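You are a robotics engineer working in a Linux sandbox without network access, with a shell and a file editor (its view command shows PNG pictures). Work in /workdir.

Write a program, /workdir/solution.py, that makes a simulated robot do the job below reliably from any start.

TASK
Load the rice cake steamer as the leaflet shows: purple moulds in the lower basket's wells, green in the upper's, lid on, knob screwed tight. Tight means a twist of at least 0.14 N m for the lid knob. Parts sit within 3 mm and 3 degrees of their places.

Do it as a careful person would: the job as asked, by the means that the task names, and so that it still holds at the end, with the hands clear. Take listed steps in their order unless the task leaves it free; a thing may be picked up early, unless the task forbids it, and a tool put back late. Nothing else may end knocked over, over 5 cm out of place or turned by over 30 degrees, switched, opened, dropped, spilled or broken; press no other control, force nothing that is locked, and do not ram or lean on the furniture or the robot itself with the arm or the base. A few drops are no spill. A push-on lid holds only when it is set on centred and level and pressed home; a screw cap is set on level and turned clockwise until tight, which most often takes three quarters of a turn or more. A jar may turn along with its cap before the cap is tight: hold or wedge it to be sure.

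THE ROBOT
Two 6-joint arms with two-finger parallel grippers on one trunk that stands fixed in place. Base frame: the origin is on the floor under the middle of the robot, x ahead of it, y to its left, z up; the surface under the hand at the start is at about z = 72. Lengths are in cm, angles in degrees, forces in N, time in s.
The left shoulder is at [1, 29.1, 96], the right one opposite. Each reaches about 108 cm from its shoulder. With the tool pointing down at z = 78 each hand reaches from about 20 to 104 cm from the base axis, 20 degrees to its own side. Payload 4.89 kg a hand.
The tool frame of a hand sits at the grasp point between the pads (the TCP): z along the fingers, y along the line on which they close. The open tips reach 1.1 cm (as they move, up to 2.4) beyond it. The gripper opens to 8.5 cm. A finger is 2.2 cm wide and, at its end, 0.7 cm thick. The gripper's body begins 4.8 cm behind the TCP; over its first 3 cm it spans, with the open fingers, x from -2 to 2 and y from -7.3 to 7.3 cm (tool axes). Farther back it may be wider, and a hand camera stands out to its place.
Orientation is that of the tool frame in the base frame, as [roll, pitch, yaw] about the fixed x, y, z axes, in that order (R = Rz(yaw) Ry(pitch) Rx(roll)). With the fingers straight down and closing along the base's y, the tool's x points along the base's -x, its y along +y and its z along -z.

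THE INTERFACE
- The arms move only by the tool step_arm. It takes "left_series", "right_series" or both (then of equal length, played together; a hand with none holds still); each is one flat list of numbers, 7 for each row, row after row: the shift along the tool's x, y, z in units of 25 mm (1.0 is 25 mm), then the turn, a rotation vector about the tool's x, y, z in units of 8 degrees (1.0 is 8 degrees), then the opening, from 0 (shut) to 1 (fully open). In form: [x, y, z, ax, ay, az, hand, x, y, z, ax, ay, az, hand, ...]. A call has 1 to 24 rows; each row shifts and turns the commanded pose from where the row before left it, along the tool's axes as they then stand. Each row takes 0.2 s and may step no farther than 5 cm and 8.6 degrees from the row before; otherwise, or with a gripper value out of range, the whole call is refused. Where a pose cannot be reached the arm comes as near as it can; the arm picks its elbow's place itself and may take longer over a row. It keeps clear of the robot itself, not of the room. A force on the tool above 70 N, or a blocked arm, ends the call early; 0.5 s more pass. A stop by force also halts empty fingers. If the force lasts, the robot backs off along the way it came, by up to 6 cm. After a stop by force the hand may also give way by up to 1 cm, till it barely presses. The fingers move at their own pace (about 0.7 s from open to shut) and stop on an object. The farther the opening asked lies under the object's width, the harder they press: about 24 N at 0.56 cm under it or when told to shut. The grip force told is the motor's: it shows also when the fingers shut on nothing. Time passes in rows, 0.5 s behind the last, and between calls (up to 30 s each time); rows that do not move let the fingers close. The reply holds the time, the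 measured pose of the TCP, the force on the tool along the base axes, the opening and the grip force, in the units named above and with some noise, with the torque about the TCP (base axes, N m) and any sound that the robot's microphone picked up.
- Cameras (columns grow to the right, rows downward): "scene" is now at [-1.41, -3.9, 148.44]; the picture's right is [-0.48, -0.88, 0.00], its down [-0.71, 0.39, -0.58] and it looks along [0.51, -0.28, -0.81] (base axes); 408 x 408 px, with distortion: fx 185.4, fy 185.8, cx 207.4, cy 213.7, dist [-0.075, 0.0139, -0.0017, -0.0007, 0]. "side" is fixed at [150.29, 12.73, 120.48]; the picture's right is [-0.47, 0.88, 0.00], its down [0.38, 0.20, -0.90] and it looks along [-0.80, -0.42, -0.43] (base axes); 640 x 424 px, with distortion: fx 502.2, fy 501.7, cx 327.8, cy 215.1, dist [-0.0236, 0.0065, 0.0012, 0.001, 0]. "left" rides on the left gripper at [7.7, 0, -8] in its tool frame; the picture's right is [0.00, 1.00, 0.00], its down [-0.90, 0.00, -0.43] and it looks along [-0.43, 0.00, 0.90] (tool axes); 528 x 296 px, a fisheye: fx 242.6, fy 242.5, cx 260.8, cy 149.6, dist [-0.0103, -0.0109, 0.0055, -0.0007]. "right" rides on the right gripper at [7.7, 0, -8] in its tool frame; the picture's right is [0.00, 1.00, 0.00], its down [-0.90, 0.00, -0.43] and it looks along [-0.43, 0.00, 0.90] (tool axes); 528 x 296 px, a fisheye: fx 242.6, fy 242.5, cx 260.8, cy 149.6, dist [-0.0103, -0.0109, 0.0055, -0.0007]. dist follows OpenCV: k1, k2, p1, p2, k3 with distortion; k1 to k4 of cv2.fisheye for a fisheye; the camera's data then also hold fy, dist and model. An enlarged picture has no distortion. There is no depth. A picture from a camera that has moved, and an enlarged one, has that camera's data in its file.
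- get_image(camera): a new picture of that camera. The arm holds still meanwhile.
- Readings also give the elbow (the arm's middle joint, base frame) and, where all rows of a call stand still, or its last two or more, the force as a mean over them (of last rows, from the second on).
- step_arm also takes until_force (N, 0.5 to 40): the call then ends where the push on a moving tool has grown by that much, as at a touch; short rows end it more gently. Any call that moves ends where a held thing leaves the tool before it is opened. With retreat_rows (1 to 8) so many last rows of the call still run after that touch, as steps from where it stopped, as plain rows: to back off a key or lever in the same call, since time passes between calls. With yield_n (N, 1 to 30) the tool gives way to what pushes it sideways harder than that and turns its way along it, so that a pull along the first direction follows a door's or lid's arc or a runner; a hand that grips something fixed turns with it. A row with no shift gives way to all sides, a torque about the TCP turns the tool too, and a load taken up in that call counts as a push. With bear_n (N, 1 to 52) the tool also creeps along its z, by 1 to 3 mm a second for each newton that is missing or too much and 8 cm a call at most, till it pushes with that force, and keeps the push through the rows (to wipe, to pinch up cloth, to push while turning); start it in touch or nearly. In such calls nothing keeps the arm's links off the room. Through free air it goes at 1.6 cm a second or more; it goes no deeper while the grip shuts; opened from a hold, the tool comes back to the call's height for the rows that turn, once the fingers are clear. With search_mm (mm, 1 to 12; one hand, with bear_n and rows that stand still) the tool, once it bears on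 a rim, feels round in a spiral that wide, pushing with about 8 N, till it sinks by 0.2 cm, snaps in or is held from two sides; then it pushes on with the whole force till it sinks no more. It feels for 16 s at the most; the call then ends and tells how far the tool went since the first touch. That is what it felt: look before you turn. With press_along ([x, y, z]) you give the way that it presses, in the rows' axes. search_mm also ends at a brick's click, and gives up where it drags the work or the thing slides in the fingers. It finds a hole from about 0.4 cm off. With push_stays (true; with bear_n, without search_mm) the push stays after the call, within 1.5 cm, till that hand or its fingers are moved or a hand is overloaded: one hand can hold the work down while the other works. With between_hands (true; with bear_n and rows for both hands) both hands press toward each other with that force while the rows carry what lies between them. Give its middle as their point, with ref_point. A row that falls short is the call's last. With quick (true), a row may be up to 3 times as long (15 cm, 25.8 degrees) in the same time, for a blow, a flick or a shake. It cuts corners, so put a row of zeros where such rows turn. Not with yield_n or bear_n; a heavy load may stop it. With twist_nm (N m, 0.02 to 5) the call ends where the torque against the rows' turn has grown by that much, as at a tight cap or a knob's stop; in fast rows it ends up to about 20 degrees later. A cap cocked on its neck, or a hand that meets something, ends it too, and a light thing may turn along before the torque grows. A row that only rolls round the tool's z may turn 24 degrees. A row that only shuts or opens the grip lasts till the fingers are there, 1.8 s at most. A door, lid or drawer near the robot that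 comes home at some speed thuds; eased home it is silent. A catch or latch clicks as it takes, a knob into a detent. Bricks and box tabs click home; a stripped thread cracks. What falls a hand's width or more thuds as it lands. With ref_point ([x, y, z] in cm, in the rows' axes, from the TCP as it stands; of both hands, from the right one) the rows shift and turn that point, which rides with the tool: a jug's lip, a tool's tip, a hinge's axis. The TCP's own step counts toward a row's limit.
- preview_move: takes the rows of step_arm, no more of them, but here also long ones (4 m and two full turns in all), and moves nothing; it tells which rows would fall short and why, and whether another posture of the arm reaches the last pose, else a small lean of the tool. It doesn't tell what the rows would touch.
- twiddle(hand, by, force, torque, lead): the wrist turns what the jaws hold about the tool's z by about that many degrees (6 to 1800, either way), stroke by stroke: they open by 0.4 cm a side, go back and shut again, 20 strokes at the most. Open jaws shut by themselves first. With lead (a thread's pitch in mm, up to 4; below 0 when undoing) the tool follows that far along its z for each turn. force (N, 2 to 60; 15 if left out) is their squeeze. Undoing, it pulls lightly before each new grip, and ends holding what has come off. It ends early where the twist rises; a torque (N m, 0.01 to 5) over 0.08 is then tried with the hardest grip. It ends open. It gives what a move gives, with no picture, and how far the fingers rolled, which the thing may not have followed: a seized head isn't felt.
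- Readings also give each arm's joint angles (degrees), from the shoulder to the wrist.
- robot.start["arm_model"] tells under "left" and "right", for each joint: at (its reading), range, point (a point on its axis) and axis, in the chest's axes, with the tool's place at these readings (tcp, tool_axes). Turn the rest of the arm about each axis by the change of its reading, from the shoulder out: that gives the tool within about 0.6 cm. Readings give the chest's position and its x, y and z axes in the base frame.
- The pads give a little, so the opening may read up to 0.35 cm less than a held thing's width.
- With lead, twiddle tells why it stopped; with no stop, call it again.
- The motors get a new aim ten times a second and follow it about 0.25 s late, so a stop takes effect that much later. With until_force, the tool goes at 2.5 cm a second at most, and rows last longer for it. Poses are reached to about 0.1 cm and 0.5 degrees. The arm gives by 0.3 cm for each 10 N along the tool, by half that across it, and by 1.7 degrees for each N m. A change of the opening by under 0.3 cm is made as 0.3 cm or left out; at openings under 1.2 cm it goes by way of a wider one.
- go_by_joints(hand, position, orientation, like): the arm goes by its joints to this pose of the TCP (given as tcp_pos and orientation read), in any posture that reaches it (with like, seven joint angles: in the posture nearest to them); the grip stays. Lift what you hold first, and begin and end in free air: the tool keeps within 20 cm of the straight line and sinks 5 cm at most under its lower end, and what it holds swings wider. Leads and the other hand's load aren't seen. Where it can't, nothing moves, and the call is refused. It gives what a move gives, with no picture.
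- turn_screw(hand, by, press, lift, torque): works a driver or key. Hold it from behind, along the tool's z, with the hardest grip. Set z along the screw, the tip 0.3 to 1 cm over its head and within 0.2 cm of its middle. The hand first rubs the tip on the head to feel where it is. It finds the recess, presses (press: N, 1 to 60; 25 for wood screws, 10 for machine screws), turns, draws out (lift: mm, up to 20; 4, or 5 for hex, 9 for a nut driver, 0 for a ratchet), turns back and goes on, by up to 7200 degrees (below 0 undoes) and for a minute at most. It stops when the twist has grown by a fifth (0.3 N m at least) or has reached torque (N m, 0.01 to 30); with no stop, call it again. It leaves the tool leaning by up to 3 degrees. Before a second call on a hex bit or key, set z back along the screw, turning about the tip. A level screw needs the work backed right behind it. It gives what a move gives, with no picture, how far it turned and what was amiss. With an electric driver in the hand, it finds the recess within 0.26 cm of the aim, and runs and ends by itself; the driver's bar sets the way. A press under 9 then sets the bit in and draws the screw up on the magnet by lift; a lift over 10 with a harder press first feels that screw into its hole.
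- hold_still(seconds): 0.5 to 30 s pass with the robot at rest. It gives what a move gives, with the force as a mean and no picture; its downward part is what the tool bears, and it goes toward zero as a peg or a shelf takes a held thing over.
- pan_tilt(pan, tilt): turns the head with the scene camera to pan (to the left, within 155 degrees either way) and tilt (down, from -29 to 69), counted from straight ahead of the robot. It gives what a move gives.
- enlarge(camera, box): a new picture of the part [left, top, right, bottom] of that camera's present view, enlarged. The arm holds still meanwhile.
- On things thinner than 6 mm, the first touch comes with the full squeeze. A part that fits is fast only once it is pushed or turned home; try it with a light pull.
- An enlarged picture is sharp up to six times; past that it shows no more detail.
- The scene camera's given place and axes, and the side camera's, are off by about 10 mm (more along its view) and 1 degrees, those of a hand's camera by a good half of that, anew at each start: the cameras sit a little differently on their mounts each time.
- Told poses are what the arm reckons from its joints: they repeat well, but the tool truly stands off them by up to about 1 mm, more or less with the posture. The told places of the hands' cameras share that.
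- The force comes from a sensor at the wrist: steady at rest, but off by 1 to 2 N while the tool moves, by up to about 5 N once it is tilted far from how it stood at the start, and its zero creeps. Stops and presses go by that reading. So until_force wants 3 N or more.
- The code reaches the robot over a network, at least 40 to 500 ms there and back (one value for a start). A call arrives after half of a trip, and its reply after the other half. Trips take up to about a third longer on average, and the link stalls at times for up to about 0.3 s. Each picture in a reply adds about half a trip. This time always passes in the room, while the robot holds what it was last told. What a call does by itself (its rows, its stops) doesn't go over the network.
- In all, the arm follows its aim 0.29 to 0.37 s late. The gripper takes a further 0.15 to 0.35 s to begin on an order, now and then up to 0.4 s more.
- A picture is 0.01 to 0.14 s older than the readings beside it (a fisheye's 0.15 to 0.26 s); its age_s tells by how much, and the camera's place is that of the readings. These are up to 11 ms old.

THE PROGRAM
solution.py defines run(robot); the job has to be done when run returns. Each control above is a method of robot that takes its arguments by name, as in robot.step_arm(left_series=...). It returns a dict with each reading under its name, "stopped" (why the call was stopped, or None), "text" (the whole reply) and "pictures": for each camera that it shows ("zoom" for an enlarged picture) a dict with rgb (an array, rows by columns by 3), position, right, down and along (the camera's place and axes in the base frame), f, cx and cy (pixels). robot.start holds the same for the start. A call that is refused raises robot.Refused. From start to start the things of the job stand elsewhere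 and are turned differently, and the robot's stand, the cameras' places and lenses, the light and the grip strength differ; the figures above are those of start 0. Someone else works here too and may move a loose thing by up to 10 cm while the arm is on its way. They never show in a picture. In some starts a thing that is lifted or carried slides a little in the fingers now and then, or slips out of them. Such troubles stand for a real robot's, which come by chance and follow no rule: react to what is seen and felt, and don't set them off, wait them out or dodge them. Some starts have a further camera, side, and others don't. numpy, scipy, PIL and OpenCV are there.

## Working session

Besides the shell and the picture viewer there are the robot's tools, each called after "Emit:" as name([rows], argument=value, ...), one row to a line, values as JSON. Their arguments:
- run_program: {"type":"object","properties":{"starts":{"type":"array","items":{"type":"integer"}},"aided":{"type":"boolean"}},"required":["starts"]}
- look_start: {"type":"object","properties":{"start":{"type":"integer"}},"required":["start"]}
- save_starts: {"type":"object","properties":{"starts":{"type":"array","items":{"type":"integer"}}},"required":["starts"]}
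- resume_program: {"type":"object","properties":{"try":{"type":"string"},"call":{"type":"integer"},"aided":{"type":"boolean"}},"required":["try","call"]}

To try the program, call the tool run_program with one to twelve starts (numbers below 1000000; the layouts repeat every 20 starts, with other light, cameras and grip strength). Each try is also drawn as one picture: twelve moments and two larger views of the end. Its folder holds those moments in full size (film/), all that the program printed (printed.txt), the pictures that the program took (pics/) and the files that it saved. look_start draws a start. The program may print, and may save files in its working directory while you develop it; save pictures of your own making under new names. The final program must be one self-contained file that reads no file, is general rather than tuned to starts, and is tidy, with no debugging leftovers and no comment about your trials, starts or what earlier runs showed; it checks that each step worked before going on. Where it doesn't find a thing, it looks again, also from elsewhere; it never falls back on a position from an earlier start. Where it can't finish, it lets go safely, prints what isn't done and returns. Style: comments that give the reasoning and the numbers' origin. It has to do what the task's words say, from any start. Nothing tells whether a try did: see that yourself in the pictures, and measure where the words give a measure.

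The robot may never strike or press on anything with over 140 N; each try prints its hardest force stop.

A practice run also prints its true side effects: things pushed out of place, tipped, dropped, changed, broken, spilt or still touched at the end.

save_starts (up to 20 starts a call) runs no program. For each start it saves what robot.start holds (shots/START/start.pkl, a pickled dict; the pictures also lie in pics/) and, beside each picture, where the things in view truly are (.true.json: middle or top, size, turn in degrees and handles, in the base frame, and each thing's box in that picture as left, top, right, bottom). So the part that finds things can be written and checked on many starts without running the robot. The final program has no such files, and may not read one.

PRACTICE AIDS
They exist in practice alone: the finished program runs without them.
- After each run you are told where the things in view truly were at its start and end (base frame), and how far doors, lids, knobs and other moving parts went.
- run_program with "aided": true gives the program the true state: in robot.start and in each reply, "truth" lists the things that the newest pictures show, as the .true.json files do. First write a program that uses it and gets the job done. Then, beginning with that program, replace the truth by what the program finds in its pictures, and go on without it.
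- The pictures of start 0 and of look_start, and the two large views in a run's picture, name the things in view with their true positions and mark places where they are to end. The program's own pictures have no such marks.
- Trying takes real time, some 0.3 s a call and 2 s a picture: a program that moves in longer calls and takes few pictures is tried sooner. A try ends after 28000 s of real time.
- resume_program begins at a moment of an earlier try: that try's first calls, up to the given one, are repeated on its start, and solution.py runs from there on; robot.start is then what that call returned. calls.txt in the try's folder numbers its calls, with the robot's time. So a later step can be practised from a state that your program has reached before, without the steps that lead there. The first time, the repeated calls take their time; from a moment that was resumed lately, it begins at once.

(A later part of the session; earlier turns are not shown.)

```bash
cd /workdir && cat src/e_handler.py
```

```text
# ---------------------------------------------------------------------------------------------
# Taking and setting down

# opening before the grip, opening asked for the grip, width when held, opening to let go
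Jaws = namedtuple('Jaws', 'open shut held release')
MOULD_JAWS = Jaws(5.0, 3.2, 3.8, 4.6)       # 0.6 cm under its width is a firm grip, about 24 N
JAWS = {'basket': Jaws(2.6, 0.0, 0.4, 2.0), 'lid': Jaws(2.0, 0.0, 0.58, 2.0),
        'knob': Jaws(4.6, 0.0, 3.23, 4.4), 'purple': MOULD_JAWS, 'green': MOULD_JAWS}
MOST_LEAN = 55      # beyond that the gripper's body meets the table before the fingers do


def grips(part, floor):
    """Ways to hold a part, as (cost, tool pose in the part's frame)."""
    if part.kind == 'basket':
        # Pinch the wall 0.5 cm under the rim, clear of the handles, with the camera on either side.
        for angle, side in product(range(0, 360, 10), (90, -90)):
            if 35 < angle % 180 < 145:
                place = (PAN_RADIUS - PAN_WALL / 2) * heading(angle) + (HEIGHT['basket'] - 0.5) * UP
                yield 0.0, Pose(place, hand_axes(angle + side))
    elif part.kind == 'lid':
        # Only the stud can be gripped: the fingers' lowest corner goes down to 2 mm over its root.
        # The lid may lie beyond the reach of a plumb hand.
        for lean, yaw in product(range(0, -MOST_LEAN, -4), range(0, 360, 10)):
            axes = hand_axes(yaw, lean)
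            corner = axes @ (1.1 * np.sign(lean), 0, FINGERTIP)
            yield -lean / 6, Pose((DOME_TOP + 0.2) * UP - corner, axes)
    else:
        # Pads 1.25 cm down a mould's side hold its rim well and clear the wells' rings. On the
        # knob they cover the head and stay above the shank. A lean gets the hand round the stack,
        # close to the arm's base, and at a part that has fallen over. If that lies hard against
        # something, it may have to be taken by its ends.
        widest, depth = (2.0, 1.65) if part.kind == 'knob' else (2.8, 1.15)
        axis, points = part.pose.R[:, 2], part.points
        for lean, yaw in product(range(-54, MOST_LEAN, 6), range(0, 360, 10)):
            axes = hand_axes(yaw, lean)
            _, across, along = axes.T
            tool = Pose(part.pose(widest * UP) - depth * along, axes)
            extent = (points - tool.p) @ across
            tool = tool.raised((extent.min() + extent.max()) / 2, across)
            tips = tool(box_corners((-1.1, 1.1), (0,), (FINGERTIP,)))
            lift = max(floor + 0.25 - tips[:, 2].min(), 0)
            cost = angle_between(along, -axis) / 6 + 12 * lift + 25 * min(abs(across @ axis), 0.4)
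            yield cost, part.pose.inverse() * tool.raised(lift)


def approach(part):
    """From where a part is approached: the direction, and the distance of the last look.

    From there the camera sees it past the fingers and nearly plumb.
    """
    return 5.0 if part.kind == 'lid' else 8.0, part.pose.R[:, 2] if part.kind in LARGE else UP


class Handler(Scout):
    """Picks parts up and sets them down."""

    def choose_grip(self, part, seat=None):
        """The grip with most room and least lean, or None. With a seat, it has to suit that too."""
        room, top = self.room, self.top()
        hand, solids = hand_balls(JAWS[part.kind].open), room.solids(skip=[part])
        inside = span(part.middle - top.pose.p) < PAN_RADIUS
        floor = top.pose.p[2] + FLOOR + WELL_DEPTH if inside else room.table
        best, best_score = None, -np.inf
        for cost, grip in sorted(grips(part, floor), key=lambda choice: choice[0]):
            if 1.5 - cost < best_score:
                break
            tool = part.pose * grip
            height, way = approach(part)
            tools = [tool.raised(share * height, way) for share in (0, 0.4, 1)]
            if seat:
                tools += [seat * grip, (seat * grip).raised(4.0)]
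            gap = min(room.room_for(pose, hand, solids) for pose in tools)
            score = min(gap, 1.5) - cost - 0.3 * self.turning_cost(tool)
            score -= sum(1 for axes in part.tried if axes[:, 0] @ tool.R[:, 0] > 0.8)
            if gap > 0.2 and score > best_score:
                best, best_score = grip, score
        return best

    def give_up_on(self, part, reason):
        """The part is not as it was thought to be: it has to be looked for anew."""
        self.room.loose.remove(part)
        self.lost.append(part)
        raise Trouble(reason)

    def close_in(self, part, seat):
        """Hover over a part and measure it from there. Gives a grip that has room."""
        room = self.room
        self.arm.opening = JAWS[part.kind].open
        for _ in range(3):
            grip = self.choose_grip(part, seat)
            if grip is None:
                self.give_up_on(part, f'there is no room to grip the {part}')
            hover = (part.pose * grip).raised(*approach(part))
            self.travel(hover)
            if not room.stands(part):
                return grip     # it has fallen, and has only just been measured
            view = self.look(part.pose(hull(part.kind) * (1 if part.kind in LARGE else (3, 3, 1))))
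            pose = self.refit(view, part)
            if pose is None:
                self.give_up_on(part, f'the {part} is not where it was')
            part.pose, part.weight = pose, 9.0
            self.update_room(view)
            change = hover.inverse() * (pose * grip).raised(*approach(part))
            if (np.linalg.norm(change.p) < 2.0 and np.linalg.norm(turn_vector(change.R)) < 10
                    and room.room_for(pose * grip, self.hand(), room.solids(skip=[part])) > 0.1):
                return grip
        raise Trouble(f'things keep moving round the {part}')

    def pick(self, part, seat=None):
        arm, jaws = self.arm, JAWS[part.kind]
        grip = self.close_in(part, seat)
        tool, (height, way) = part.pose * grip, approach(part)
        part.tried.append(tool.R)
        self.check(arm.straight(tool.raised(height - 3.0, way)))
        if part.kind == 'lid' and part.pose.tilt < 30:      # a steeper one would skid
            # The stud is short: find the dome by touch, then give the pads 2 mm to close over it.
            touch = arm.feel(tool.raised(-1.2, way), 0.2)
            if touch is None or touch > 1.8:
                self.give_up_on(part, 'the lid was not felt where it was seen')
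            arm.play([arm.aim.raised(0.2, way)] * 2)
        else:
            touch = arm.feel(tool, 0.5, 6.0)
            if touch is not None and touch > 0.3:
                self.give_up_on(part, f'the fingers met something above the {part}')
            self.check(arm.move([arm.aim]))
        # A fallen part may be caught off its widest place.
        fallen = part.kind not in LARGE and part.askew
        if abs(arm.grip(0.0 if fallen else jaws.shut) - jaws.held) > (1.2 if fallen else 0.25):
            self.give_up_on(part, f'the fingers missed the {part}')
        self.room.loose.remove(part)
        # Closing fingers draw a round part into their middle.
        in_hand = arm.pose.inverse() * part.pose
        in_hand.p[1] = grip.inverse().p[1]
        self.held, self.held_width = Part(part.kind, in_hand), arm.width
        # A large part that has fallen against the stack would lift it by a handle.
        away = (part.middle - self.top().pose.p) * (1, 1, 0)
        if part.kind in LARGE and PAN_RADIUS < span(away) < PAN_RADIUS + HANDLE_END + 1:
            aside = arm.aim.raised(0.7).raised(2.5, away / span(away))
            if posture(aside):
                self.check(arm.straight(aside, 1.0))
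        self.check(self.back_off(4.5, 1.5))

    def measure_held(self):
        """Correct the held part's pose in the hand, where it may have slid."""
        held = self.held
        view = self.look(self.arm.pose(held.points))
        guess = view.tool * held.pose
        if held.kind == 'basket':
            pose, holes, _ = fit_holes(view, guess, LOOSE)
            seen = len(holes) >= 30
        else:
            # Between the pads it can slide along them and swing about the line where they hold
            # it. One camera tells these apart poorly on a small part, so for those a plain slide
            # downward is believed unless the freer fit is clearly better.
            x, y, z = view.tool.R.T
            lever = np.cross(y, guess.p - guess(HEIGHT[held.kind] * UP)) * np.radians(1)
            freedom = np.array([np.r_[0.3 * x, 0, 0, 0], np.r_[0.05 * y, 0, 0, 0],
                                np.r_[0.3 * z, 0, 0, 0], 2.0 * np.r_[lever, y]])
            pose, support = fit_edges([view], held.kind, guess, freedom, 0.6)
            if held.kind not in LARGE:
                slid = fit_edges([view], held.kind, guess, DOWNWARD, 0.6)
                if slid[1] > 0.7 * support:
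                    pose, support = slid
            seen = support > 0.4
        if seen:
            held.pose = view.tool.inverse() * pose
        return seen

    def back_off(self, height, step=2.0):
        """Straight up, as far as the arm reaches."""
        arm = self.arm
        rise = next((dz for dz in np.arange(height, 0, -0.5) if posture(arm.aim.raised(dz))), 0.0)
        return arm.straight(arm.aim.raised(rise), step)

    def let_go(self, clear):
        """Open the fingers and lift them clear."""
        kind, self.held = self.held.kind, None
        self.arm.grip(JAWS[kind].release)
        self.back_off(clear)

    def spin_for(self, seat, hover, failed=()):
        """The seat of a round part, turned for the hand's room and unlike the seats that failed."""
        hand, solids = hand_balls(JAWS[self.held.kind].release), self.room.solids()
        grip = self.held.pose.inverse()

        def score(pose):
            tool = pose * grip
            gap = min(self.room.room_for(tool.raised(dz), hand, solids) for dz in (0, hover))
            again = sum(abs(wrap(pose.yaw - other.yaw)) < 45 for other in failed)
            return min(gap, 1.0) - 0.2 * self.turning_cost(tool) - 9 * (gap < 0) - 0.5 * again

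        return max((upright(seat.p, yaw) for yaw in range(0, 360, 10)), key=score)

    def lower(self, tool, gap, beyond=0.6):
        """Lower the held part to a tool pose, gently over the last `gap` and a little beyond.

        Gives how far above that pose it was felt to land; None if it never did.
        """
        arm = self.arm
        self.check(arm.straight(tool.raised(arm.aim.p[2] - tool.p[2])))
        touch = None
        if arm.aim.p[2] > tool.p[2] + gap + 1.0:
            touch = arm.feel(tool.raised(gap + 0.7), 0.5, 6.0)
        if touch is None:
            touch = arm.feel(tool.raised(-beyond))
        self.check()
        return None if touch is None else arm.pose.p[2] - tool.p[2]

    def seats(self, seat, gap):
        """Lower the held part into a seat that it enters `gap` above home. True if it sits."""
        height = self.lower(seat * self.held.pose.inverse(), gap)
        # On a rim or a well's ring it would stop 0.5 cm higher or more.
        return height is not None and height < 0.3

    def resting_poses(self, spots):
        """Tool poses that bring the held part onto these spots, as upright as the hand can."""
        held, room = self.held, self.room
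        hand, loaded, solids = hand_balls(JAWS[held.kind].release), self.hand(), room.solids()
        axis = held.pose.R[:, 2]
        wanted = np.degrees(np.arctan2(-axis[0], -axis[2]))
        leans = dict.fromkeys(np.clip(wanted, -most, most) for most in (MOST_LEAN, 45, 35, 20))

        def resting(axes, spot):
            points = held.points @ axes.T
            tool = Pose(spot - np.r_[(axes @ held.middle)[:2], points[:, 2].min()], axes)
            # Fingers that reach past a tipped part come down first; it then drops a little.
            tips = tool(box_corners((-1.2, 1.2), (0,), (FINGERTIP,)))
            return tool.raised(max(room.table + 0.3 - tips[:, 2].min(), 0))

        for lean, spot in product(leans, spots):
            tools = [resting(hand_axes(yaw, lean), spot) for yaw in range(0, 360, 20)]
            for tool in sorted(tools, key=self.turning_cost):
                if all(room.room_for(tool.raised(dz), shape, solids) > 0.3
                       for dz, shape in ((0, hand), (4, hand), (0.6, loaded))):
                    yield tool
                    break

    def set_down(self, near, reach=(45, 85)):
        """Put the held part on a free spot of the table, at a distance from the arm's base."""
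        held, room = self.held, self.room
        wanted = 2.0 if held.kind in LARGE else 4.5     # a small part needs room for the fingers
        if held.kind == 'basket':       # it barely fits beside the stack, which may have shifted
            self.locate_stack()

        def cost(spot, margin):
            beyond = not reach[0] < span(spot - ARM_BASE) < reach[1]
            return span(spot - near) + 100 * (beyond + max(wanted - margin, 0))

        places = sorted(room.free_spots(RADIUS[held.kind]), key=lambda place: cost(*place))
        for tool in islice(self.resting_poses([spot for spot, _ in places[:240:8]]), 3):
            self.travel(tool.raised(4.0))
            height = self.lower(tool, 1.0)
            if height is None or height < 1.5:          # more than any slide in the fingers
                self.lost.append(Part(held.kind, self.arm.pose * held.pose))
                return self.let_go(6.0)
            self.check(self.back_off(4.0))
        raise Trouble(f'there is no place to set the {held} down')

    def find_upright(self, kind):
        """A part that is ready to be picked up. One that has fallen is first stood on the table,
        unless it is a basket or the lid that lies nearly level."""
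        for _ in range(4):
            part = self.find(kind)
            if self.room.stands(part) or (kind in LARGE and part.pose.tilt < 5):
                return part
            self.pick(part)
            self.set_down(part.middle)
        raise Trouble(f'the {name(kind)} could not be stood up')

    def clear_hand(self):
        """After trouble: put down what is held, or open the fingers, and lift the hand."""
        if self.held:
            self.check(self.back_off(5.0))
            self.set_down(self.arm.aim.p)
        else:
            self.arm.grip(max(self.arm.width + 1.2, 2.0))
            self.back_off(8.0)
```

```bash
cd /workdir && cat src/f_job.py && cat src/z_debug.py
```

```text
# ---------------------------------------------------------------------------------------------
# The leaflet's steps

TRIES = 8
SIDE = 55.0             # round the stack from its far side; from 45 on a leaning lid is in reach
STROKE = 280.0          # of the 350 degrees that the last joint can turn
TIGHT = 0.21            # N m: half as much again as the 0.14 asked for
KNOB_SINKS = 1.05       # from the stud's top to where the knob's foot meets the dome


class Job(Handler):
    def __init__(self, robot):
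        super().__init__(robot)
        self.steps = [('the lower basket', self.add_cover, 'basket'),
                      ('the purple moulds', self.fill, 'purple'),
                      ('the upper basket', self.add_cover, 'basket'),
                      ('the green moulds', self.fill, 'green'),
                      ('the lid', self.add_cover, 'lid'),
                      ('the knob', self.add_knob)]

    def persist(self, step, *arguments):
        """Try a step till it works; after trouble, the hand is cleared first."""
        for attempt in range(1, TRIES + 1):
            try:
                if attempt > 1:
                    self.clear_hand()
                return step(*arguments)
            except Trouble as trouble:
                if attempt == TRIES:
                    raise Failure(trouble) from trouble
                print(f'Trying again: {trouble}.')

    def fetch_lid(self):
        """Bring the lid nearer if the forearm could not get down to it over the full stack."""
        room, lid = self.room, self.find('lid')
        room.stack.append(Part('basket', self.cover_seat().raised(1.0)))
        grip = self.choose_grip(lid)
        room.stack.pop()
        if grip is None:
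            self.pick(lid)
            # Within 97 cm of the arm's base the lid needs so little lean that the wrist stays high.
            self.set_down(lid.pose.p, reach=(45, 97))

    def swing_in(self, hover):
        """Bring a lid from beyond the stack round to its side. If it fell off the far side of the
        rim, it would lean there with its stud out of the arm's reach."""
        middle = (self.arm.aim * self.held.pose).p - self.top().pose.p
        angle = wrap(bearing(middle) - bearing(self.top().pose.p - ARM_BASE))
        if abs(angle) < SIDE and span(middle) > 2 * PAN_RADIUS:
            aside = hover.raised(2 * PAN_RADIUS + 1, heading(bearing(middle) - angle + SIDE))
            if self.room.room_for(aside, self.hand(), self.room.solids()) > 1.0:
                self.travel(aside)

    def place_cover(self, kind):
        part = self.find_upright(kind)
        located = self.room.stands(part)    # else it has fallen onto the stack, and hides it
        if located:
            if self.dropped and self.room.stack[-1].kind in COLOURS:    # it may have hit a mould
                self.fill(self.room.stack[-1].kind)
            view = self.locate_stack()
            if self.top().kind == 'pot':    # its rim is a poorer mark than steam holes: look twice
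                first = self.top().pose
                self.locate_stack([view])
                second = self.top().pose
                if span(second.p - first.p) < 0.4:
                    self.shift_stack(between(first, second, 9.0, count=2)[0])
        self.pick(part, self.cover_seat() if kind == 'basket' else None)
        for _ in range(3):      # it may slide in the fingers, or the stack may be moved meanwhile
            if kind == 'basket' and not located:    # the camera cannot see past the lid
                self.locate_stack()
            seat = self.spin_for(self.cover_seat(), 4.0) if kind == 'lid' else self.cover_seat()
            hover = (seat * self.held.pose.inverse()).raised(NESTING + 2.5)
            if kind == 'lid':
                self.swing_in(hover)
            self.travel(hover)
            if self.measure_held() and self.seats(seat, NESTING):
                break
            self.check(self.back_off(3.0))
            located = False
        else:
            raise Trouble(f'the {part} does not sit')
        cover = Part(kind, seat)
        self.room.stack.append(cover)
        self.let_go(6.0)
        self.room.stack.pop()
        self.lost.append(cover)         # until it has been seen in its place
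        pose = self.refit(self.look_at(seat(HEIGHT[kind] * UP), 20), cover)
        if pose is None or span(pose.p - seat.p) > 0.4 or abs(wrap(pose.yaw - seat.yaw)) > 2.0:
            raise Trouble(f'the {part} is not in its place')
        self.lost.remove(cover)
        self.room.stack.append(Part(kind, pose))

    def add_cover(self, kind):
        """Set a basket or the lid on the stack."""
        if kind == 'basket' and self.top().kind == 'basket':
            self.persist(self.fetch_lid)
        self.persist(self.place_cover, kind)

    def place_mould(self, colour, well):
        self.pick(self.find_upright(colour))
        basket, failed = self.top(), []
        for _ in range(4):
            seat = self.spin_for(Pose(basket.pose(well)), 6.0, failed)
            self.travel((seat * self.held.pose.inverse()).raised(HEIGHT['basket'] + 1.5))
            pose = self.refit(self.look(), basket)
            if pose is None or span(pose.p - basket.pose.p) > 1.0:
                self.locate_stack()
                continue
            self.shift_stack(pose)
            seat = Pose(basket.pose(well), seat.R)
            if self.measure_held() and self.seats(seat, WELL_DEPTH):
                self.room.stack.append(Part(colour, seat))
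                return self.let_go(7.0)
            failed.append(seat)
            self.check(self.back_off(5.0))
        raise Trouble(f'the {self.held} does not sit')

    def check_wells(self, colour):
        """Look into the basket from two sides. Moulds that do not sit are to be taken out again."""
        basket, views = self.top(), []
        self.locate_stack()
        for _ in range(2):
            view = self.look_at(basket.middle, 21, 20, views, 7.5)
            pose = self.refit(view, basket)
            if pose is None:
                raise Trouble('the basket was not seen')
            # Seen against the basket, the moulds are free of the arm's own error.
            view.camera = basket.pose * pose.inverse() * view.camera
            views.append(view)
        for mould in [part for part in self.room.stack if part.kind == colour]:
            pose, support = fit_edges(views, colour, mould.pose, LOOSE)
            _note('well', pose.p - mould.pose.p, round(pose.tilt, 1), round(support, 2))
            if support < 0.4 or pose.tilt > 6 or np.linalg.norm(pose.p - mould.pose.p) > 0.45:
                print(f'A {mould} does not sit in its well.')
                self.room.stack.remove(mould)
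                self.lost.append(mould)

    def empty_wells(self, colour):
        moulds = [part for part in self.room.stack if part.kind == colour]
        return [well for well in WELLS
                if all(span(mould.pose.p - self.top().pose(well)) > 2 for mould in moulds)]

    def fill(self, colour):
        for _ in range(3):
            for well in self.empty_wells(colour):
                self.persist(self.place_mould, colour, well)
            self.persist(self.check_wells, colour)
            if not self.empty_wells(colour):
                self.dropped = False
                return
        raise Failure(f'not every {name(colour)} sits in its well')

    def stud(self):
        """The tip of the lid's stud."""
        return self.top().pose(HEIGHT['lid'] * UP)

    def wound_back(self):
        """The hand's axes from which a stroke uses the middle of the last joint's range."""
        # The wrist hangs beside the arm's plane, which puts that middle 12 degrees to the right.
        return hand_axes(bearing(self.stud() - ARM_BASE) - 12 + STROKE / 2)

    def start_knob(self):
        """Set the knob on the stud and give it its first stroke."""
        arm, knob = self.arm, self.find_upright('knob')
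        self.locate_stack()
        self.pick(knob)
        stud = self.stud()
        seat = upright(stud, bearing(self.wound_back()[:, 1]) - bearing(self.held.pose.R[1]))
        self.travel((seat * self.held.pose.inverse()).raised(1.5))
        if not self.measure_held():
            raise Trouble('the knob was not seen in the hand')
        # It lands on the stud's tip or, with the tip in its bore, on the thread 0.7 cm lower. The
        # thread catches at the lightest touch, so it goes on till it would be 1 cm into the dome.
        if self.lower(seat * self.held.pose.inverse(), 0.3, KNOB_SINKS + 1.0) is None:
            raise Trouble('the stud was not felt under the knob')
        # From here on the knob must not be lifted: the lid would follow.
        self.held = None
        self.room.stack.append(Part('knob', Pose(stud - KNOB_SINKS * UP)))
        # The hand may lean, so it goes round the stud and presses straight down.
        on_stud = Pose(stud).inverse() * arm.aim
        poses = [upright(stud, -angle) * on_stud for angle in np.arange(8, STROKE + 1, 8)]
        down = [float(value) for value in -UP @ arm.aim.R]
        arm.play(poses, bear_n=8, twist_nm=0.1, press_along=down)
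        arm.grip(JAWS['knob'].open)
        self.check(self.back_off(4.0))

    def screw_down(self):
        """Turn the knob till it is tight; gives the twist. Pressing keeps the lid from turning."""
        arm, jaws = self.arm, JAWS['knob']
        grip = Pose(self.stud() + 2.5 * UP, self.wound_back())      # the pads are on its head
        arm.opening = jaws.open
        self.travel(grip.raised(4.0))
        blocked = arm.feel(grip, 0.5, 6.0) is not None
        arm.move([arm.aim])
        for _ in range(9):      # four turns take it home, that is five strokes
            zero = arm.read('torque')[2]
            if blocked or abs(arm.grip(0.0) - jaws.held) > 0.3:
                self.lost.append(self.room.stack.pop())
                raise Trouble('the knob has not stayed on the stud')
            if arm.roll(STROKE, 14, bear_n=8, twist_nm=0.1):
                break
            arm.grip(jaws.release)
            self.check(arm.move(between(arm.aim, grip, 1.0, long_way=True)))
        # The last degrees go in small steps, with the twist read at rest.
        for _ in range(8):
            arm.play([arm.aim * upright((0, 0, 0), 4)] * 3, bear_n=10)
            twist = abs(arm.read('torque')[2] - zero)
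            if twist > TIGHT:
                return twist
        raise Trouble('the knob does not get tight')

    def fit_knob(self):
        if self.room.stack[-1].kind == 'knob':      # an earlier try has got it onto the stud
            self.locate_stack()
        else:
            self.start_knob()
        twist = self.screw_down()
        self.clear_hand()
        self.locate_stack()
        knob = self.room.stack[-1]
        view = self.look_at(knob.middle, 16, 45, size=3.0)
        pose, support = fit_edges([view], 'knob', knob.pose, DOWNWARD)
        _note('knobfit', pose.p - knob.pose.p, support)
        if support < 0.4 or pose.p[2] - knob.pose.p[2] > 0.4:
            raise Trouble('the knob is not down on the lid')
        print(f'The knob is tight at {twist:.2f} N m.')

    def add_knob(self):
        self.persist(self.fit_knob)

    def do(self):
        self.persist(self.park_left_arm)
        self.persist(self.survey)
        while self.steps:
            _, step, *arguments = self.steps[0]
            step(*arguments)
            self.steps.pop(0)

    def withdraw(self):
        """Put down or let go of whatever is held, and leave the hand high above the table."""
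        try:
            self.clear_hand()
        except Trouble:
            if self.held:       # no free spot: lower it till it rests on what is under it
                self.arm.feel(self.arm.aim.raised(self.room.table - self.arm.aim.p[2]), 0.3)
                self.let_go(8.0)
        self.back_off(max(SURVEY_HEIGHT - self.arm.aim.p[2], 0))


def run(robot):
    job = Job(robot)
    try:
        job.do()
        print('The steamer is loaded and closed.')
    except (Failure, robot.Refused) as failure:
        print(f'Stopped: {failure}. Not done: {", ".join(step[0] for step in job.steps)}.')
    job.withdraw()


# ==== development only ====
import pickle, traceback, sys, os
np.set_printoptions(precision=2, suppress=True, linewidth=170)
DROP = {}   #DROP
if DROP: TRIES = 10
_KIND = {'steamer pot': 'pot', 'steamer basket': 'basket', 'steamer lid': 'lid', 'lid knob': 'knob', 'purple cake mould': 'purple', 'green cake mould': 'green'}
_LOG, _NOTES, _S = [], [], {'truth': None, 'n': 0, 't': 0, 'drops': 0}
def _note(*a): _NOTES.append(f"[{_S['n']} t{_S['t']:.0f}] " + ' '.join(str(x) for x in a))
class _Spy:
    def __init__(s, robot): s._r = robot; s.start = robot.start; s.Refused = robot.Refused
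    def __getattr__(s, name):
        f = getattr(s._r, name)
        def g(**k):
            r = f(**k); _S['n'] += 1; _S['t'] = r.get('t', _S['t'])
            if name == 'enlarge': _S['truth'] = r.get('truth'); _S['pic'] = r['pictures']['zoom']
            extra = [l for l in r['text'].split('\n') if ('sound' in l.lower() or 'hear' in l.lower())]
            if r.get('stopped') and 'as much as was asked' not in r['stopped'] or extra: _note('STOP', (r.get('stopped') or '')[:80], extra, r.get('right_tcp_pos'), r.get('right_gripper_width'))
            return r
        return g
def _err(kind, pose):
    T = [t for t in _S['truth'] or [] if _KIND.get(t['name']) == kind]
    if not T: return ''
    c = pose(HEIGHT[kind] / 2 * UP); t = min(T, key=lambda t: np.linalg.norm(t['centre'] - c))
    return f"err {c - t['centre']} tilt {pose.tilt:.1f}/{t['tilt']}" + (f" yaw {wrap(pose.yaw - t['yaw']):.1f}" if kind in PANS else '')
def _wrap(name, after):
    f = getattr(Job, name)
    def g(self, *a, **k):
        r = f(self, *a, **k); after(self, r, *a); return r
    setattr(Job, name, g)
def _look(self, v, *a):
    st = [f.name for f in traceback.extract_stack() if f.name not in ('g', '_look', 'look_at')]
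    _LOG.append(dict(n=_S['n'], pic={k: x for k, x in _S['pic'].items() if k != 'rgb'}, p=v.tool.p, R=v.tool.R, w=self.arm.width, truth=_S['truth'], tag='/'.join(st[-2:]),
        mount=(self.mount.p, self.mount.R), table=self.room.table, held=self.held and (self.held.kind, self.held.pose.p, self.held.pose.R), leaflet=self.room.leaflet and (self.room.leaflet.p, self.room.leaflet.R), ground=self.room.ground,
        parts=[(q.kind, q.pose.p, q.pose.R, q in self.room.stack) for q in self.room.loose + self.room.stack]))
_wrap('look', _look)
_wrap('refit', lambda s, r, v, p, *a: (p.kind in LARGE or not r) and _note('refit', p.kind, r and _err(p.kind, r)))
_wrap('measure_held', lambda s, r: _note('held', s.held.kind, r, s.held.pose.p, round(180 - s.held.pose.tilt, 1), _err(s.held.kind, s.arm.pose * s.held.pose)))
_wrap('pick', lambda s, r, p, *a: _note('picked', p.kind, p.pose.p, _err(p.kind, p.pose), s.held.pose.p, round(180 - s.held.pose.tilt, 1), s.arm.width))
_wrap('lower', lambda s, r, tool, *a: _note('lowered', r and round(r, 2), s.arm.pose.p - tool.p, s.arm.read('force')))
_wrap('track_down', lambda s, r, l: _note('tracked', l.kind, l.middle, '->', [(p.middle, _err(p.kind, p.pose)) for p in s.room.loose[-1:] if p.kind == l.kind], len(s.room.loose)))
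_wrap('screw_down', lambda s, r: _note('screwed', r, s.arm.pose.p - s.stud(), s.arm.read('torque')))
_wrap('survey', lambda s, r: _note('survey', s.mount.p, turn_vector(s.mount.R), round(s.room.table, 2), ''.join(sorted(p.kind[0] for p in s.room.loose)), s.room.leaflet.p))
_travel = Job.travel
def _dropping_travel(self, goal):
    rng = _S['rng']
    st = [f.name for f in traceback.extract_stack()]
    key = self.held and self.held.kind
    if self.held and 'set_down' not in st and not self.lost and _S.get(key, 0) < DROP.get(key, 0) and ('swing_in' not in st or rng.random() < 0.3):
        _S[key] = _S.get(key, 0) + 1
        way = self.room.route(self.arm.aim, goal, self.hand(), self.held.pose); k = rng.integers(max(len(way) - DROP.get('late', 99), 1), len(way) + 1); arm = self.arm
        tip = rng.choice(DROP.get('tip', [0])) if self.held.kind not in LARGE else 0
        arm.play(way[:max(k - 2, 0)]) if k > 2 else None
        if tip:
            arm.play(way[max(k - 2, 0):k]); g = arm.aim * Pose(R=turn([0, tip, 0])); g = g.raised(2.0)
            if self.room.room_for(g, self.hand(), self.room.solids()) > 1: arm.straight(g)
            arm.grip(self.held_width + 1.5)
        else:
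            arm.opening = self.held_width + 2.0; arm.play(way[max(k - 2, 0):k + 1])
        arm.move([arm.aim] * 3); _note('DROPPED', self.held.kind, k, len(way), tip, (arm.pose * self.held.pose).p); self.back_off(5); arm.grip(0); self.check()
    return _travel(self, goal)
Job.travel = _dropping_travel
def _after_pick(s, r, p, *a):
    if DROP and p.kind == 'basket' and a and a[0] is not None and _S['rng'].random() < 0.5:
        e = _S['rng'].uniform(1, 8) * heading(_S['rng'].uniform(0, 360)); _note('MISPLACED', e); s.shift_stack(s.top().pose.raised(1, e))
_wrap('pick', _after_pick)
_print = print
def print(*a): _note('PRINT', *a); _print(*a) if not DROP or not str(a[0]).startswith('Trying') else None
_run = run
def run(robot):
    _S['rng'] = np.random.default_rng(int(abs(sum(robot.start['right_tcp_pos']) * 100)) + DROP.get('seed', 0))
    try: _run(_Spy(robot))
    except Exception: _note(traceback.format_exc()); _print(traceback.format_exc()[-600:])
    finally:
        pickle.dump(_LOG, open('log.pkl', 'wb')); open('notes.txt', 'w').write('\n'.join(_NOTES) + '\n')
```

```bash
cd /workdir && cat src/c_arm.py
```

```text
# ---------------------------------------------------------------------------------------------
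# The arm. Its measures come from robot.start["arm_model"].

ARM_BASE = np.array([6.0, -42.0, 96.0])     # on the first axis, at the shoulder's height
UPPER_ARM, FOREARM, SIDE_OFFSET, WRIST, HAND_LENGTH = 42.5, 39.2, 13.4, 10.0, 24.2
HUB = ARM_BASE + (55.0, 22.0, 0.0)          # the middle of its reach; detours bend toward it
FARTHEST = 108.0                            # from there, with the hand leaning outward
FULL_OPENING = 8.5
FINGERTIP = 2.4                             # the nearly shut fingers reach this far past the TCP


# The middles of the elbow and of the wrist's three joints, and the last joint's angle.
Posture = namedtuple('Posture', 'elbow knuckle heel wrist roll')


def posture(tool):
    """How the arm stands with its tool at a pose; None if that is out of reach.

    The arm stays in the posture that it starts in: elbow up, wrist hanging. A little is kept in
    hand at each limit: the last joint ends at 175 degrees, at an elbow bend of 159 the wrist meets
    the shoulder, 65 degrees out of the arm's plane the hand meets the wrist, and with the wrist
    18 cm from the first axis the elbow swings back against the robot's head.
    """
    along = tool.R[:, 2]
    wrist = tool.p - HAND_LENGTH * along
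    out = wrist - ARM_BASE
    if span(out) < 20:
        return None
    swing = bearing(out) - np.degrees(np.arcsin(SIDE_OFFSET / span(out)))
    ahead, left = heading(swing), heading(swing + 90)
    link = np.cross(along, left)
    link /= np.linalg.norm(link)
    knuckle = wrist - WRIST * link - SIDE_OFFSET * left
    forward, up = (knuckle - ARM_BASE) @ ahead, knuckle[2] - ARM_BASE[2]
    cosine = (forward ** 2 + up ** 2 - UPPER_ARM ** 2 - FOREARM ** 2) / (2 * UPPER_ARM * FOREARM)
    bend = np.arccos(np.clip(cosine, -1, 1))
    roll = np.degrees(np.arctan2(np.cross(-link, tool.R[:, 0]) @ along, -link @ tool.R[:, 0]))
    if not 12 < np.degrees(bend) < 156 or abs(roll) > 171 or abs(along @ left) > 0.86:
        return None
    lift = np.arctan2(forward, up) - np.arctan2(FOREARM * np.sin(bend), UPPER_ARM + FOREARM * cosine)
    elbow = ARM_BASE + UPPER_ARM * (np.sin(lift) * ahead + np.cos(lift) * UP)
    return Posture(elbow, knuckle, knuckle + SIDE_OFFSET * left, wrist, roll)


def balls(points, radius):
    return np.insert(np.reshape(points, (-1, 3)).astype(float), 3, radius, axis=1)


def hand_balls(opening):
    """Balls (x, y, z, radius) that fill the fingers, the gripper and the camera; tool frame."""
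    y = opening / 2
    finger = np.vstack([
        balls(box_corners((-0.8, 0, 0.8), (y + 0.35,), (2.05, 1.45, 0.85)), 0.37),
        balls(box_corners((-0.55, 0.55), (y + 0.7,), (0.0, -0.9)), 0.72),
        balls(box_corners((-0.7, 0.7), (y + 1.3,), (-2.3,)), 1.2),
        balls(box_corners((-0.7, 0.7), (0.6 * y + 2.7,), (-4.3, -6.3)), 1.7)])
    # The link on a finger's outside swings out to 7.3 cm, and is still at 6.3 with the hand shut.
    link = np.linspace((y + 2.6, -2.6 - 0.3 * y), (5.6 + 0.17 * y, -6.3 - 0.56 * y), 5)
    finger = np.vstack([finger, balls([(x, *place) for x in (-0.7, 0.7) for place in link], 0.75)])
    body = [(0, 0, -9.0, 4.2), (0, 0, -11.5, 4.5), (0, 0, -14.0, 4.8), (0, 0, -19.0, 4.8)]
    camera = [(4.5, 0, -11.0, 2.8), (8.2, 0, -9.0, 3.0)]
    socket = balls(box_corners((-4.5,), (-1.2, 1.2), (-9.7, -11.7)), 2.1)   # opposite the camera
    return np.vstack([finger, finger * (1, -1, 1, 1), body, camera, socket])


def link_balls(arm):
    """Balls along the forearm and the wrist's housings, 1 cm too large; base frame."""
    return np.vstack([balls(np.linspace(arm.elbow, arm.knuckle, 11), 6.9),
                      balls(np.linspace(arm.knuckle, arm.heel, 4), 6.2),
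                      balls(np.linspace(1.2 * arm.heel - 0.2 * arm.wrist, arm.wrist, 4), 6.2)])


def between(start, goal, step, spin_axis=UP, long_way=False, count=1):
    """Poses from start (left out) to goal, at most `step` and 8 degrees apart.

    The turn is split into a spin about an axis of the tool frame and the least swing of that
    axis, so that a held part whose own axis it is stays level.
    """
    before, after = start.R @ spin_axis, goal.R @ spin_axis
    normal = np.cross(before, after)
    sine = np.linalg.norm(normal)
    swing = normal / max(sine, 1e-9) * np.degrees(np.arctan2(sine, before @ after))
    spin = turn_vector(start.R.T @ turn(-swing) @ goal.R) @ spin_axis
    if long_way:
        spin -= np.copysign(360.0, spin)
    count = int(np.ceil(max(np.linalg.norm(goal.p - start.p) / step,
                            np.hypot(spin, np.linalg.norm(swing)) / 8, count)))
    return [Pose(start.p + t * (goal.p - start.p), turn(t * swing) @ start.R @ turn(t * spin * spin_axis))
            for t in np.arange(1, count + 1) / count]


class Arm:
    """Moves one hand through poses of the base frame."""

    def __init__(self, robot, side):
        self.robot, self.side, self.reading = robot, side, robot.start
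        self.aim = self.pose            # rows are relative, so the commanded pose is tracked here
        self.opening = min(self.width, FULL_OPENING)

    def read(self, name):
        return np.array(self.reading[f'{self.side}_{name}'], float)

    @property
    def pose(self):
        axes = Rotation.from_euler('xyz', self.read('orientation'), degrees=True).as_matrix()
        return Pose(self.read('tcp_pos'), axes)

    @property
    def width(self):
        return float(self.read('gripper_width'))

    def play(self, poses, **options):
        """One row for each pose. Gives the reason if the robot stopped early, else None."""
        for first in range(0, len(poses), 24):
            rows = poses[first:first + 24]
            series = []
            for before, pose in zip([self.aim] + rows, rows):
                row = before.inverse() * pose
                series += [*(row.p / 2.5), *(turn_vector(row.R) / 8), self.opening / FULL_OPENING]
            options[self.side + '_series'] = [float(value) for value in series]
            try:
                self.reading = self.robot.step_arm(**options)
            except self.robot.Refused as refusal:
                raise Trouble(f'a move was refused ({refusal})') from refusal
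            self.aim = rows[-1]
            if self.reading['stopped']:
                break
        if self.reading['stopped'] or 'bear_n' in options:     # the robot has moved the aim itself
            self.aim = self.pose
        return self.reading['stopped']

    def move(self, poses, **options):
        """Play poses in free air, and come to rest so that a picture will be sharp."""
        stopped = self.play(poses + poses[-1:], **options)
        # The robot reaches its aim to 0.1 cm and 0.5 degrees. Following the readings only in
        # part averages that out of the tracked aim; a larger gap means that it fell short.
        pose = self.pose
        shift, rotation = pose.p - self.aim.p, turn_vector(pose.R @ self.aim.R.T)
        short = np.linalg.norm(shift) > 0.6 or np.linalg.norm(rotation) > 2.5
        self.aim = pose if short else self.aim.nudged(np.r_[0.5 * shift, 0.25 * rotation])
        return stopped or ('it fell short of its aim' if short else None)

    def straight(self, goal, step=2.0, **options):
        return self.move(between(self.aim, goal, step), **options)

    def feel(self, goal, step=0.15, force=4.0):
        """Creep straight to a pose, till a touch. Gives how far before it the touch came."""
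        back = self.aim.p - goal.p
        if not self.play(between(self.aim, goal, step), until_force=force):
            return None
        # The command stays on the rows' line, as far along as the tool got.
        back /= np.linalg.norm(back)
        left = (self.pose.p - goal.p) @ back
        self.aim = goal.raised(left, back)
        return left

    def roll(self, angle, step, **options):
        """Turn the hand about its own axis; with the fingers down, that is clockwise."""
        angles = np.linspace(0, angle, round(angle / step) + 1)[1:]
        return self.play([self.aim * upright((0, 0, 0), a) for a in angles], **options)

    def grip(self, opening):
        """Set the fingers and wait for them. Gives the width that they end at."""
        self.opening = min(opening, FULL_OPENING)
        self.play([self.aim])
        return self.width


# ---------------------------------------------------------------------------------------------
# What stands where, and the ways between

def climb(track, spare, height_cost):
    """The cheapest heights along a track of poses, by a shortest-path search; None if blocked."""
    start, goal = track[0], track[-1]
    heights = np.arange(min(start.p[2], goal.p[2]), max(start.p[2], goal.p[2]) + 20, 1.4)

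    def pose_at(i, k):
        return track[i].raised(heights[k] - track[i].p[2])

    first = (0, np.abs(heights - start.p[2]).argmin())
    last = (len(track) - 1, np.abs(heights - goal.p[2]).argmin())
    queue, before = [(0.0, first, first, True)], {}
    while queue:
        cost, node, parent, checked = heapq.heappop(queue)
        if node in before:
            continue
        if not checked:
            a, b = pose_at(*parent), goal if node == last else pose_at(*node)
            gaps = [spare(Pose((a.p + b.p) / 2, b.R)), spare(b)]
            if None not in gaps:        # 2 cm of room are wanted, as the arm cuts corners
                heapq.heappush(queue, (cost + 3 * max(2.0 - min(gaps), 0), node, parent, True))
            continue
        before[node] = parent
        if node == last:
            way = [goal]
            while (node := before[node]) != first:
                way.insert(0, pose_at(*node))
            return way
        for di, dk in product((0, 1), range(-2, 3)):
            i, k = node[0] + di, node[1] + dk
            if i < len(track) and 0 <= k < len(heights) and (i, k) not in before:
                step_cost = 1 + 0.03 * dk ** 2 + height_cost * k
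                heapq.heappush(queue, (cost + step_cost, (i, k), node, False))
    return None


def grope(start, goal, spare, axis):
    """For tight corners: grow ways from both ends toward random poses till two of them meet."""
    chance, line = np.random.default_rng(0), between(start, goal, 5.0, axis)
    from_start, from_goal = [[start]], [[goal]]

    def extend(ways, target):
        way = min(ways, key=lambda way: np.linalg.norm(way[-1].p - target.p)
                  + 20 * np.linalg.norm(way[-1].R - target.R))
        for pose in between(way[-1], target, 1.0, axis):
            if spare(pose) is None:
                return None
            way = way + [pose]
            ways.append(way)
        return way

    for spread in np.linspace(0.3, 1.0, 600):
        target = line[chance.integers(len(line))].raised(10 * spread)
        target = target.nudged(spread * chance.normal(0, (10, 10, 6, 25, 25, 40)))
        first, second = extend(from_start, target), extend(from_goal, target)
        if first and second:
            return first[1:] + second[-2::-1]
    raise Trouble('there is no free way for the arm')


class Room:
    def __init__(self):
        self.table = TABLE_GUESS
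        self.leaflet = None
        self.loose = []         # parts on the table
        self.stack = []         # the pot and what has been built on it, moulds included
        self.ground = None      # an outline round the parts' first places: surely table

    def note(self, part):
        """Enter a sighting. Of two that overlap the better one holds, unless the part has moved."""
        for other in list(self.loose):
            gap = span(other.middle - part.middle)
            if gap < 0.8 * (RADIUS[other.kind] + RADIUS[part.kind]):
                moved = other.kind == part.kind and gap > 1.5
                if other.weight >= part.weight and not moved:
                    return
                self.loose.remove(other)
        self.loose.append(part)

    def stands(self, part):
        """Is it upright on the table?"""
        return not part.askew and abs(part.pose.p[2] - self.table) < 0.1

    def solids(self, skip=()):
        parts = [part for part in self.loose + self.stack if part not in skip]
        return np.vstack([part.solids() for part in parts] + [np.zeros((0, 6))])

    def clearance(self, shape, solids):
        """The least gap between some balls and the solids, the leaflet and the wall behind it."""
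        points, radii = shape[:, :3], shape[:, 3]
        distance = span(points[:, None, :2] - solids[:, :2])
        sideways = np.maximum(solids[:, 2] - distance, distance - solids[:, 3])
        upward = np.maximum(solids[:, 4] - points[:, 2:], points[:, 2:] - solids[:, 5])
        gaps = np.hypot(np.maximum(sideways, 0), np.maximum(upward, 0)).min(axis=1, initial=99.0)
        if self.leaflet is not None:
            x, y, z = self.leaflet.inverse()(points).T
            lean = np.arctan2(LEAFLET_SETBACK, LEAFLET_HEIGHT)
            # The leaflet is a wedge. A knob may roll right up to it, so little is kept in hand.
            wedge = np.max([np.abs(x) - LEAFLET_WIDTH / 2, z - LEAFLET_HEIGHT,
                            y * np.cos(lean) + z * np.sin(lean)], axis=0) - 0.3
            gaps = np.min([gaps, wedge, y + LEAFLET_DEPTH + 2.0], axis=0)
        # The table's height is known so well that a third of the usual gap will do.
        return min((gaps - radii).min(), 3 * (points[:, 2] - radii - self.table).min())

    def free_spots(self, radius):
        """Places on the table for a disc of this radius, each with the margin left round it."""
        low, high = self.ground.min(axis=0), self.ground.max(axis=0)
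        solids, to_leaflet = self.solids(), self.leaflet.inverse()
        for x, y in product(np.arange(low[0], high[0], 1.0), np.arange(low[1], high[1], 1.0)):
            spot = np.array([x, y, self.table])
            aside, before, _ = to_leaflet(spot)
            free = min((span(solids[:, :2] - spot[:2]) - solids[:, 3]).min(),
                       np.hypot(max(abs(aside) - LEAFLET_WIDTH / 2, 0), max(before, 0)))
            if free > radius + 0.5 and cv2.pointPolygonTest(self.ground, (x, y), True) > 0.6 * radius:
                yield spot, free - radius

    def room_for(self, tool, hand, solids):
        """The clearance of the whole arm with a hand of these balls; -1 if it is out of reach."""
        joints = posture(tool)
        if joints is None:
            return -1.0
        shape = np.column_stack([tool(hand[:, :3]), hand[:, 3]])
        return self.clearance(np.vstack([shape, link_balls(joints)]), solids)

    def route(self, start, goal, hand, load=None):
        """Poses of a free way from start to goal. With a load (a pose in the tool frame), the way
        keeps it level and low, so that it has not far to fall."""
        solids, step = self.solids(), 3.0 if load else 3.5
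        axis = load.R[:, 2] if load and (start * load).tilt < 10 else UP
        ends = [(end.p, self.room_for(end, hand, solids) - 0.15) for end in (start, goal)]

        def spare(pose):
            """The clearance, or None if it is too small. Only near the ends may it be under 0.7."""
            gap = self.room_for(pose, hand, solids)
            least = min(0.7, *(there + 0.1 * np.linalg.norm(pose.p - end) for end, there in ends))
            return gap if gap > max(least, -0.9) else None

        for detour, long_way in product((0, 1), (False, True)):
            track = [start] + between(start, goal, step / (1 + detour), axis, long_way)
            bulge = detour * (HUB - (start.p + goal.p) / 2) / 2
            shares = np.sin(np.linspace(0, np.pi, len(track)))
            track = [pose.raised(share, bulge * (1, 1, 0)) for pose, share in zip(track, shares)]
            if span(np.diff([pose.p for pose in track], axis=0)).max() < 3.55:
                way = climb(track, spare, 0.1 if load else 0.0)
                if way:
                    return way
        return grope(start, goal, spare, axis)
```

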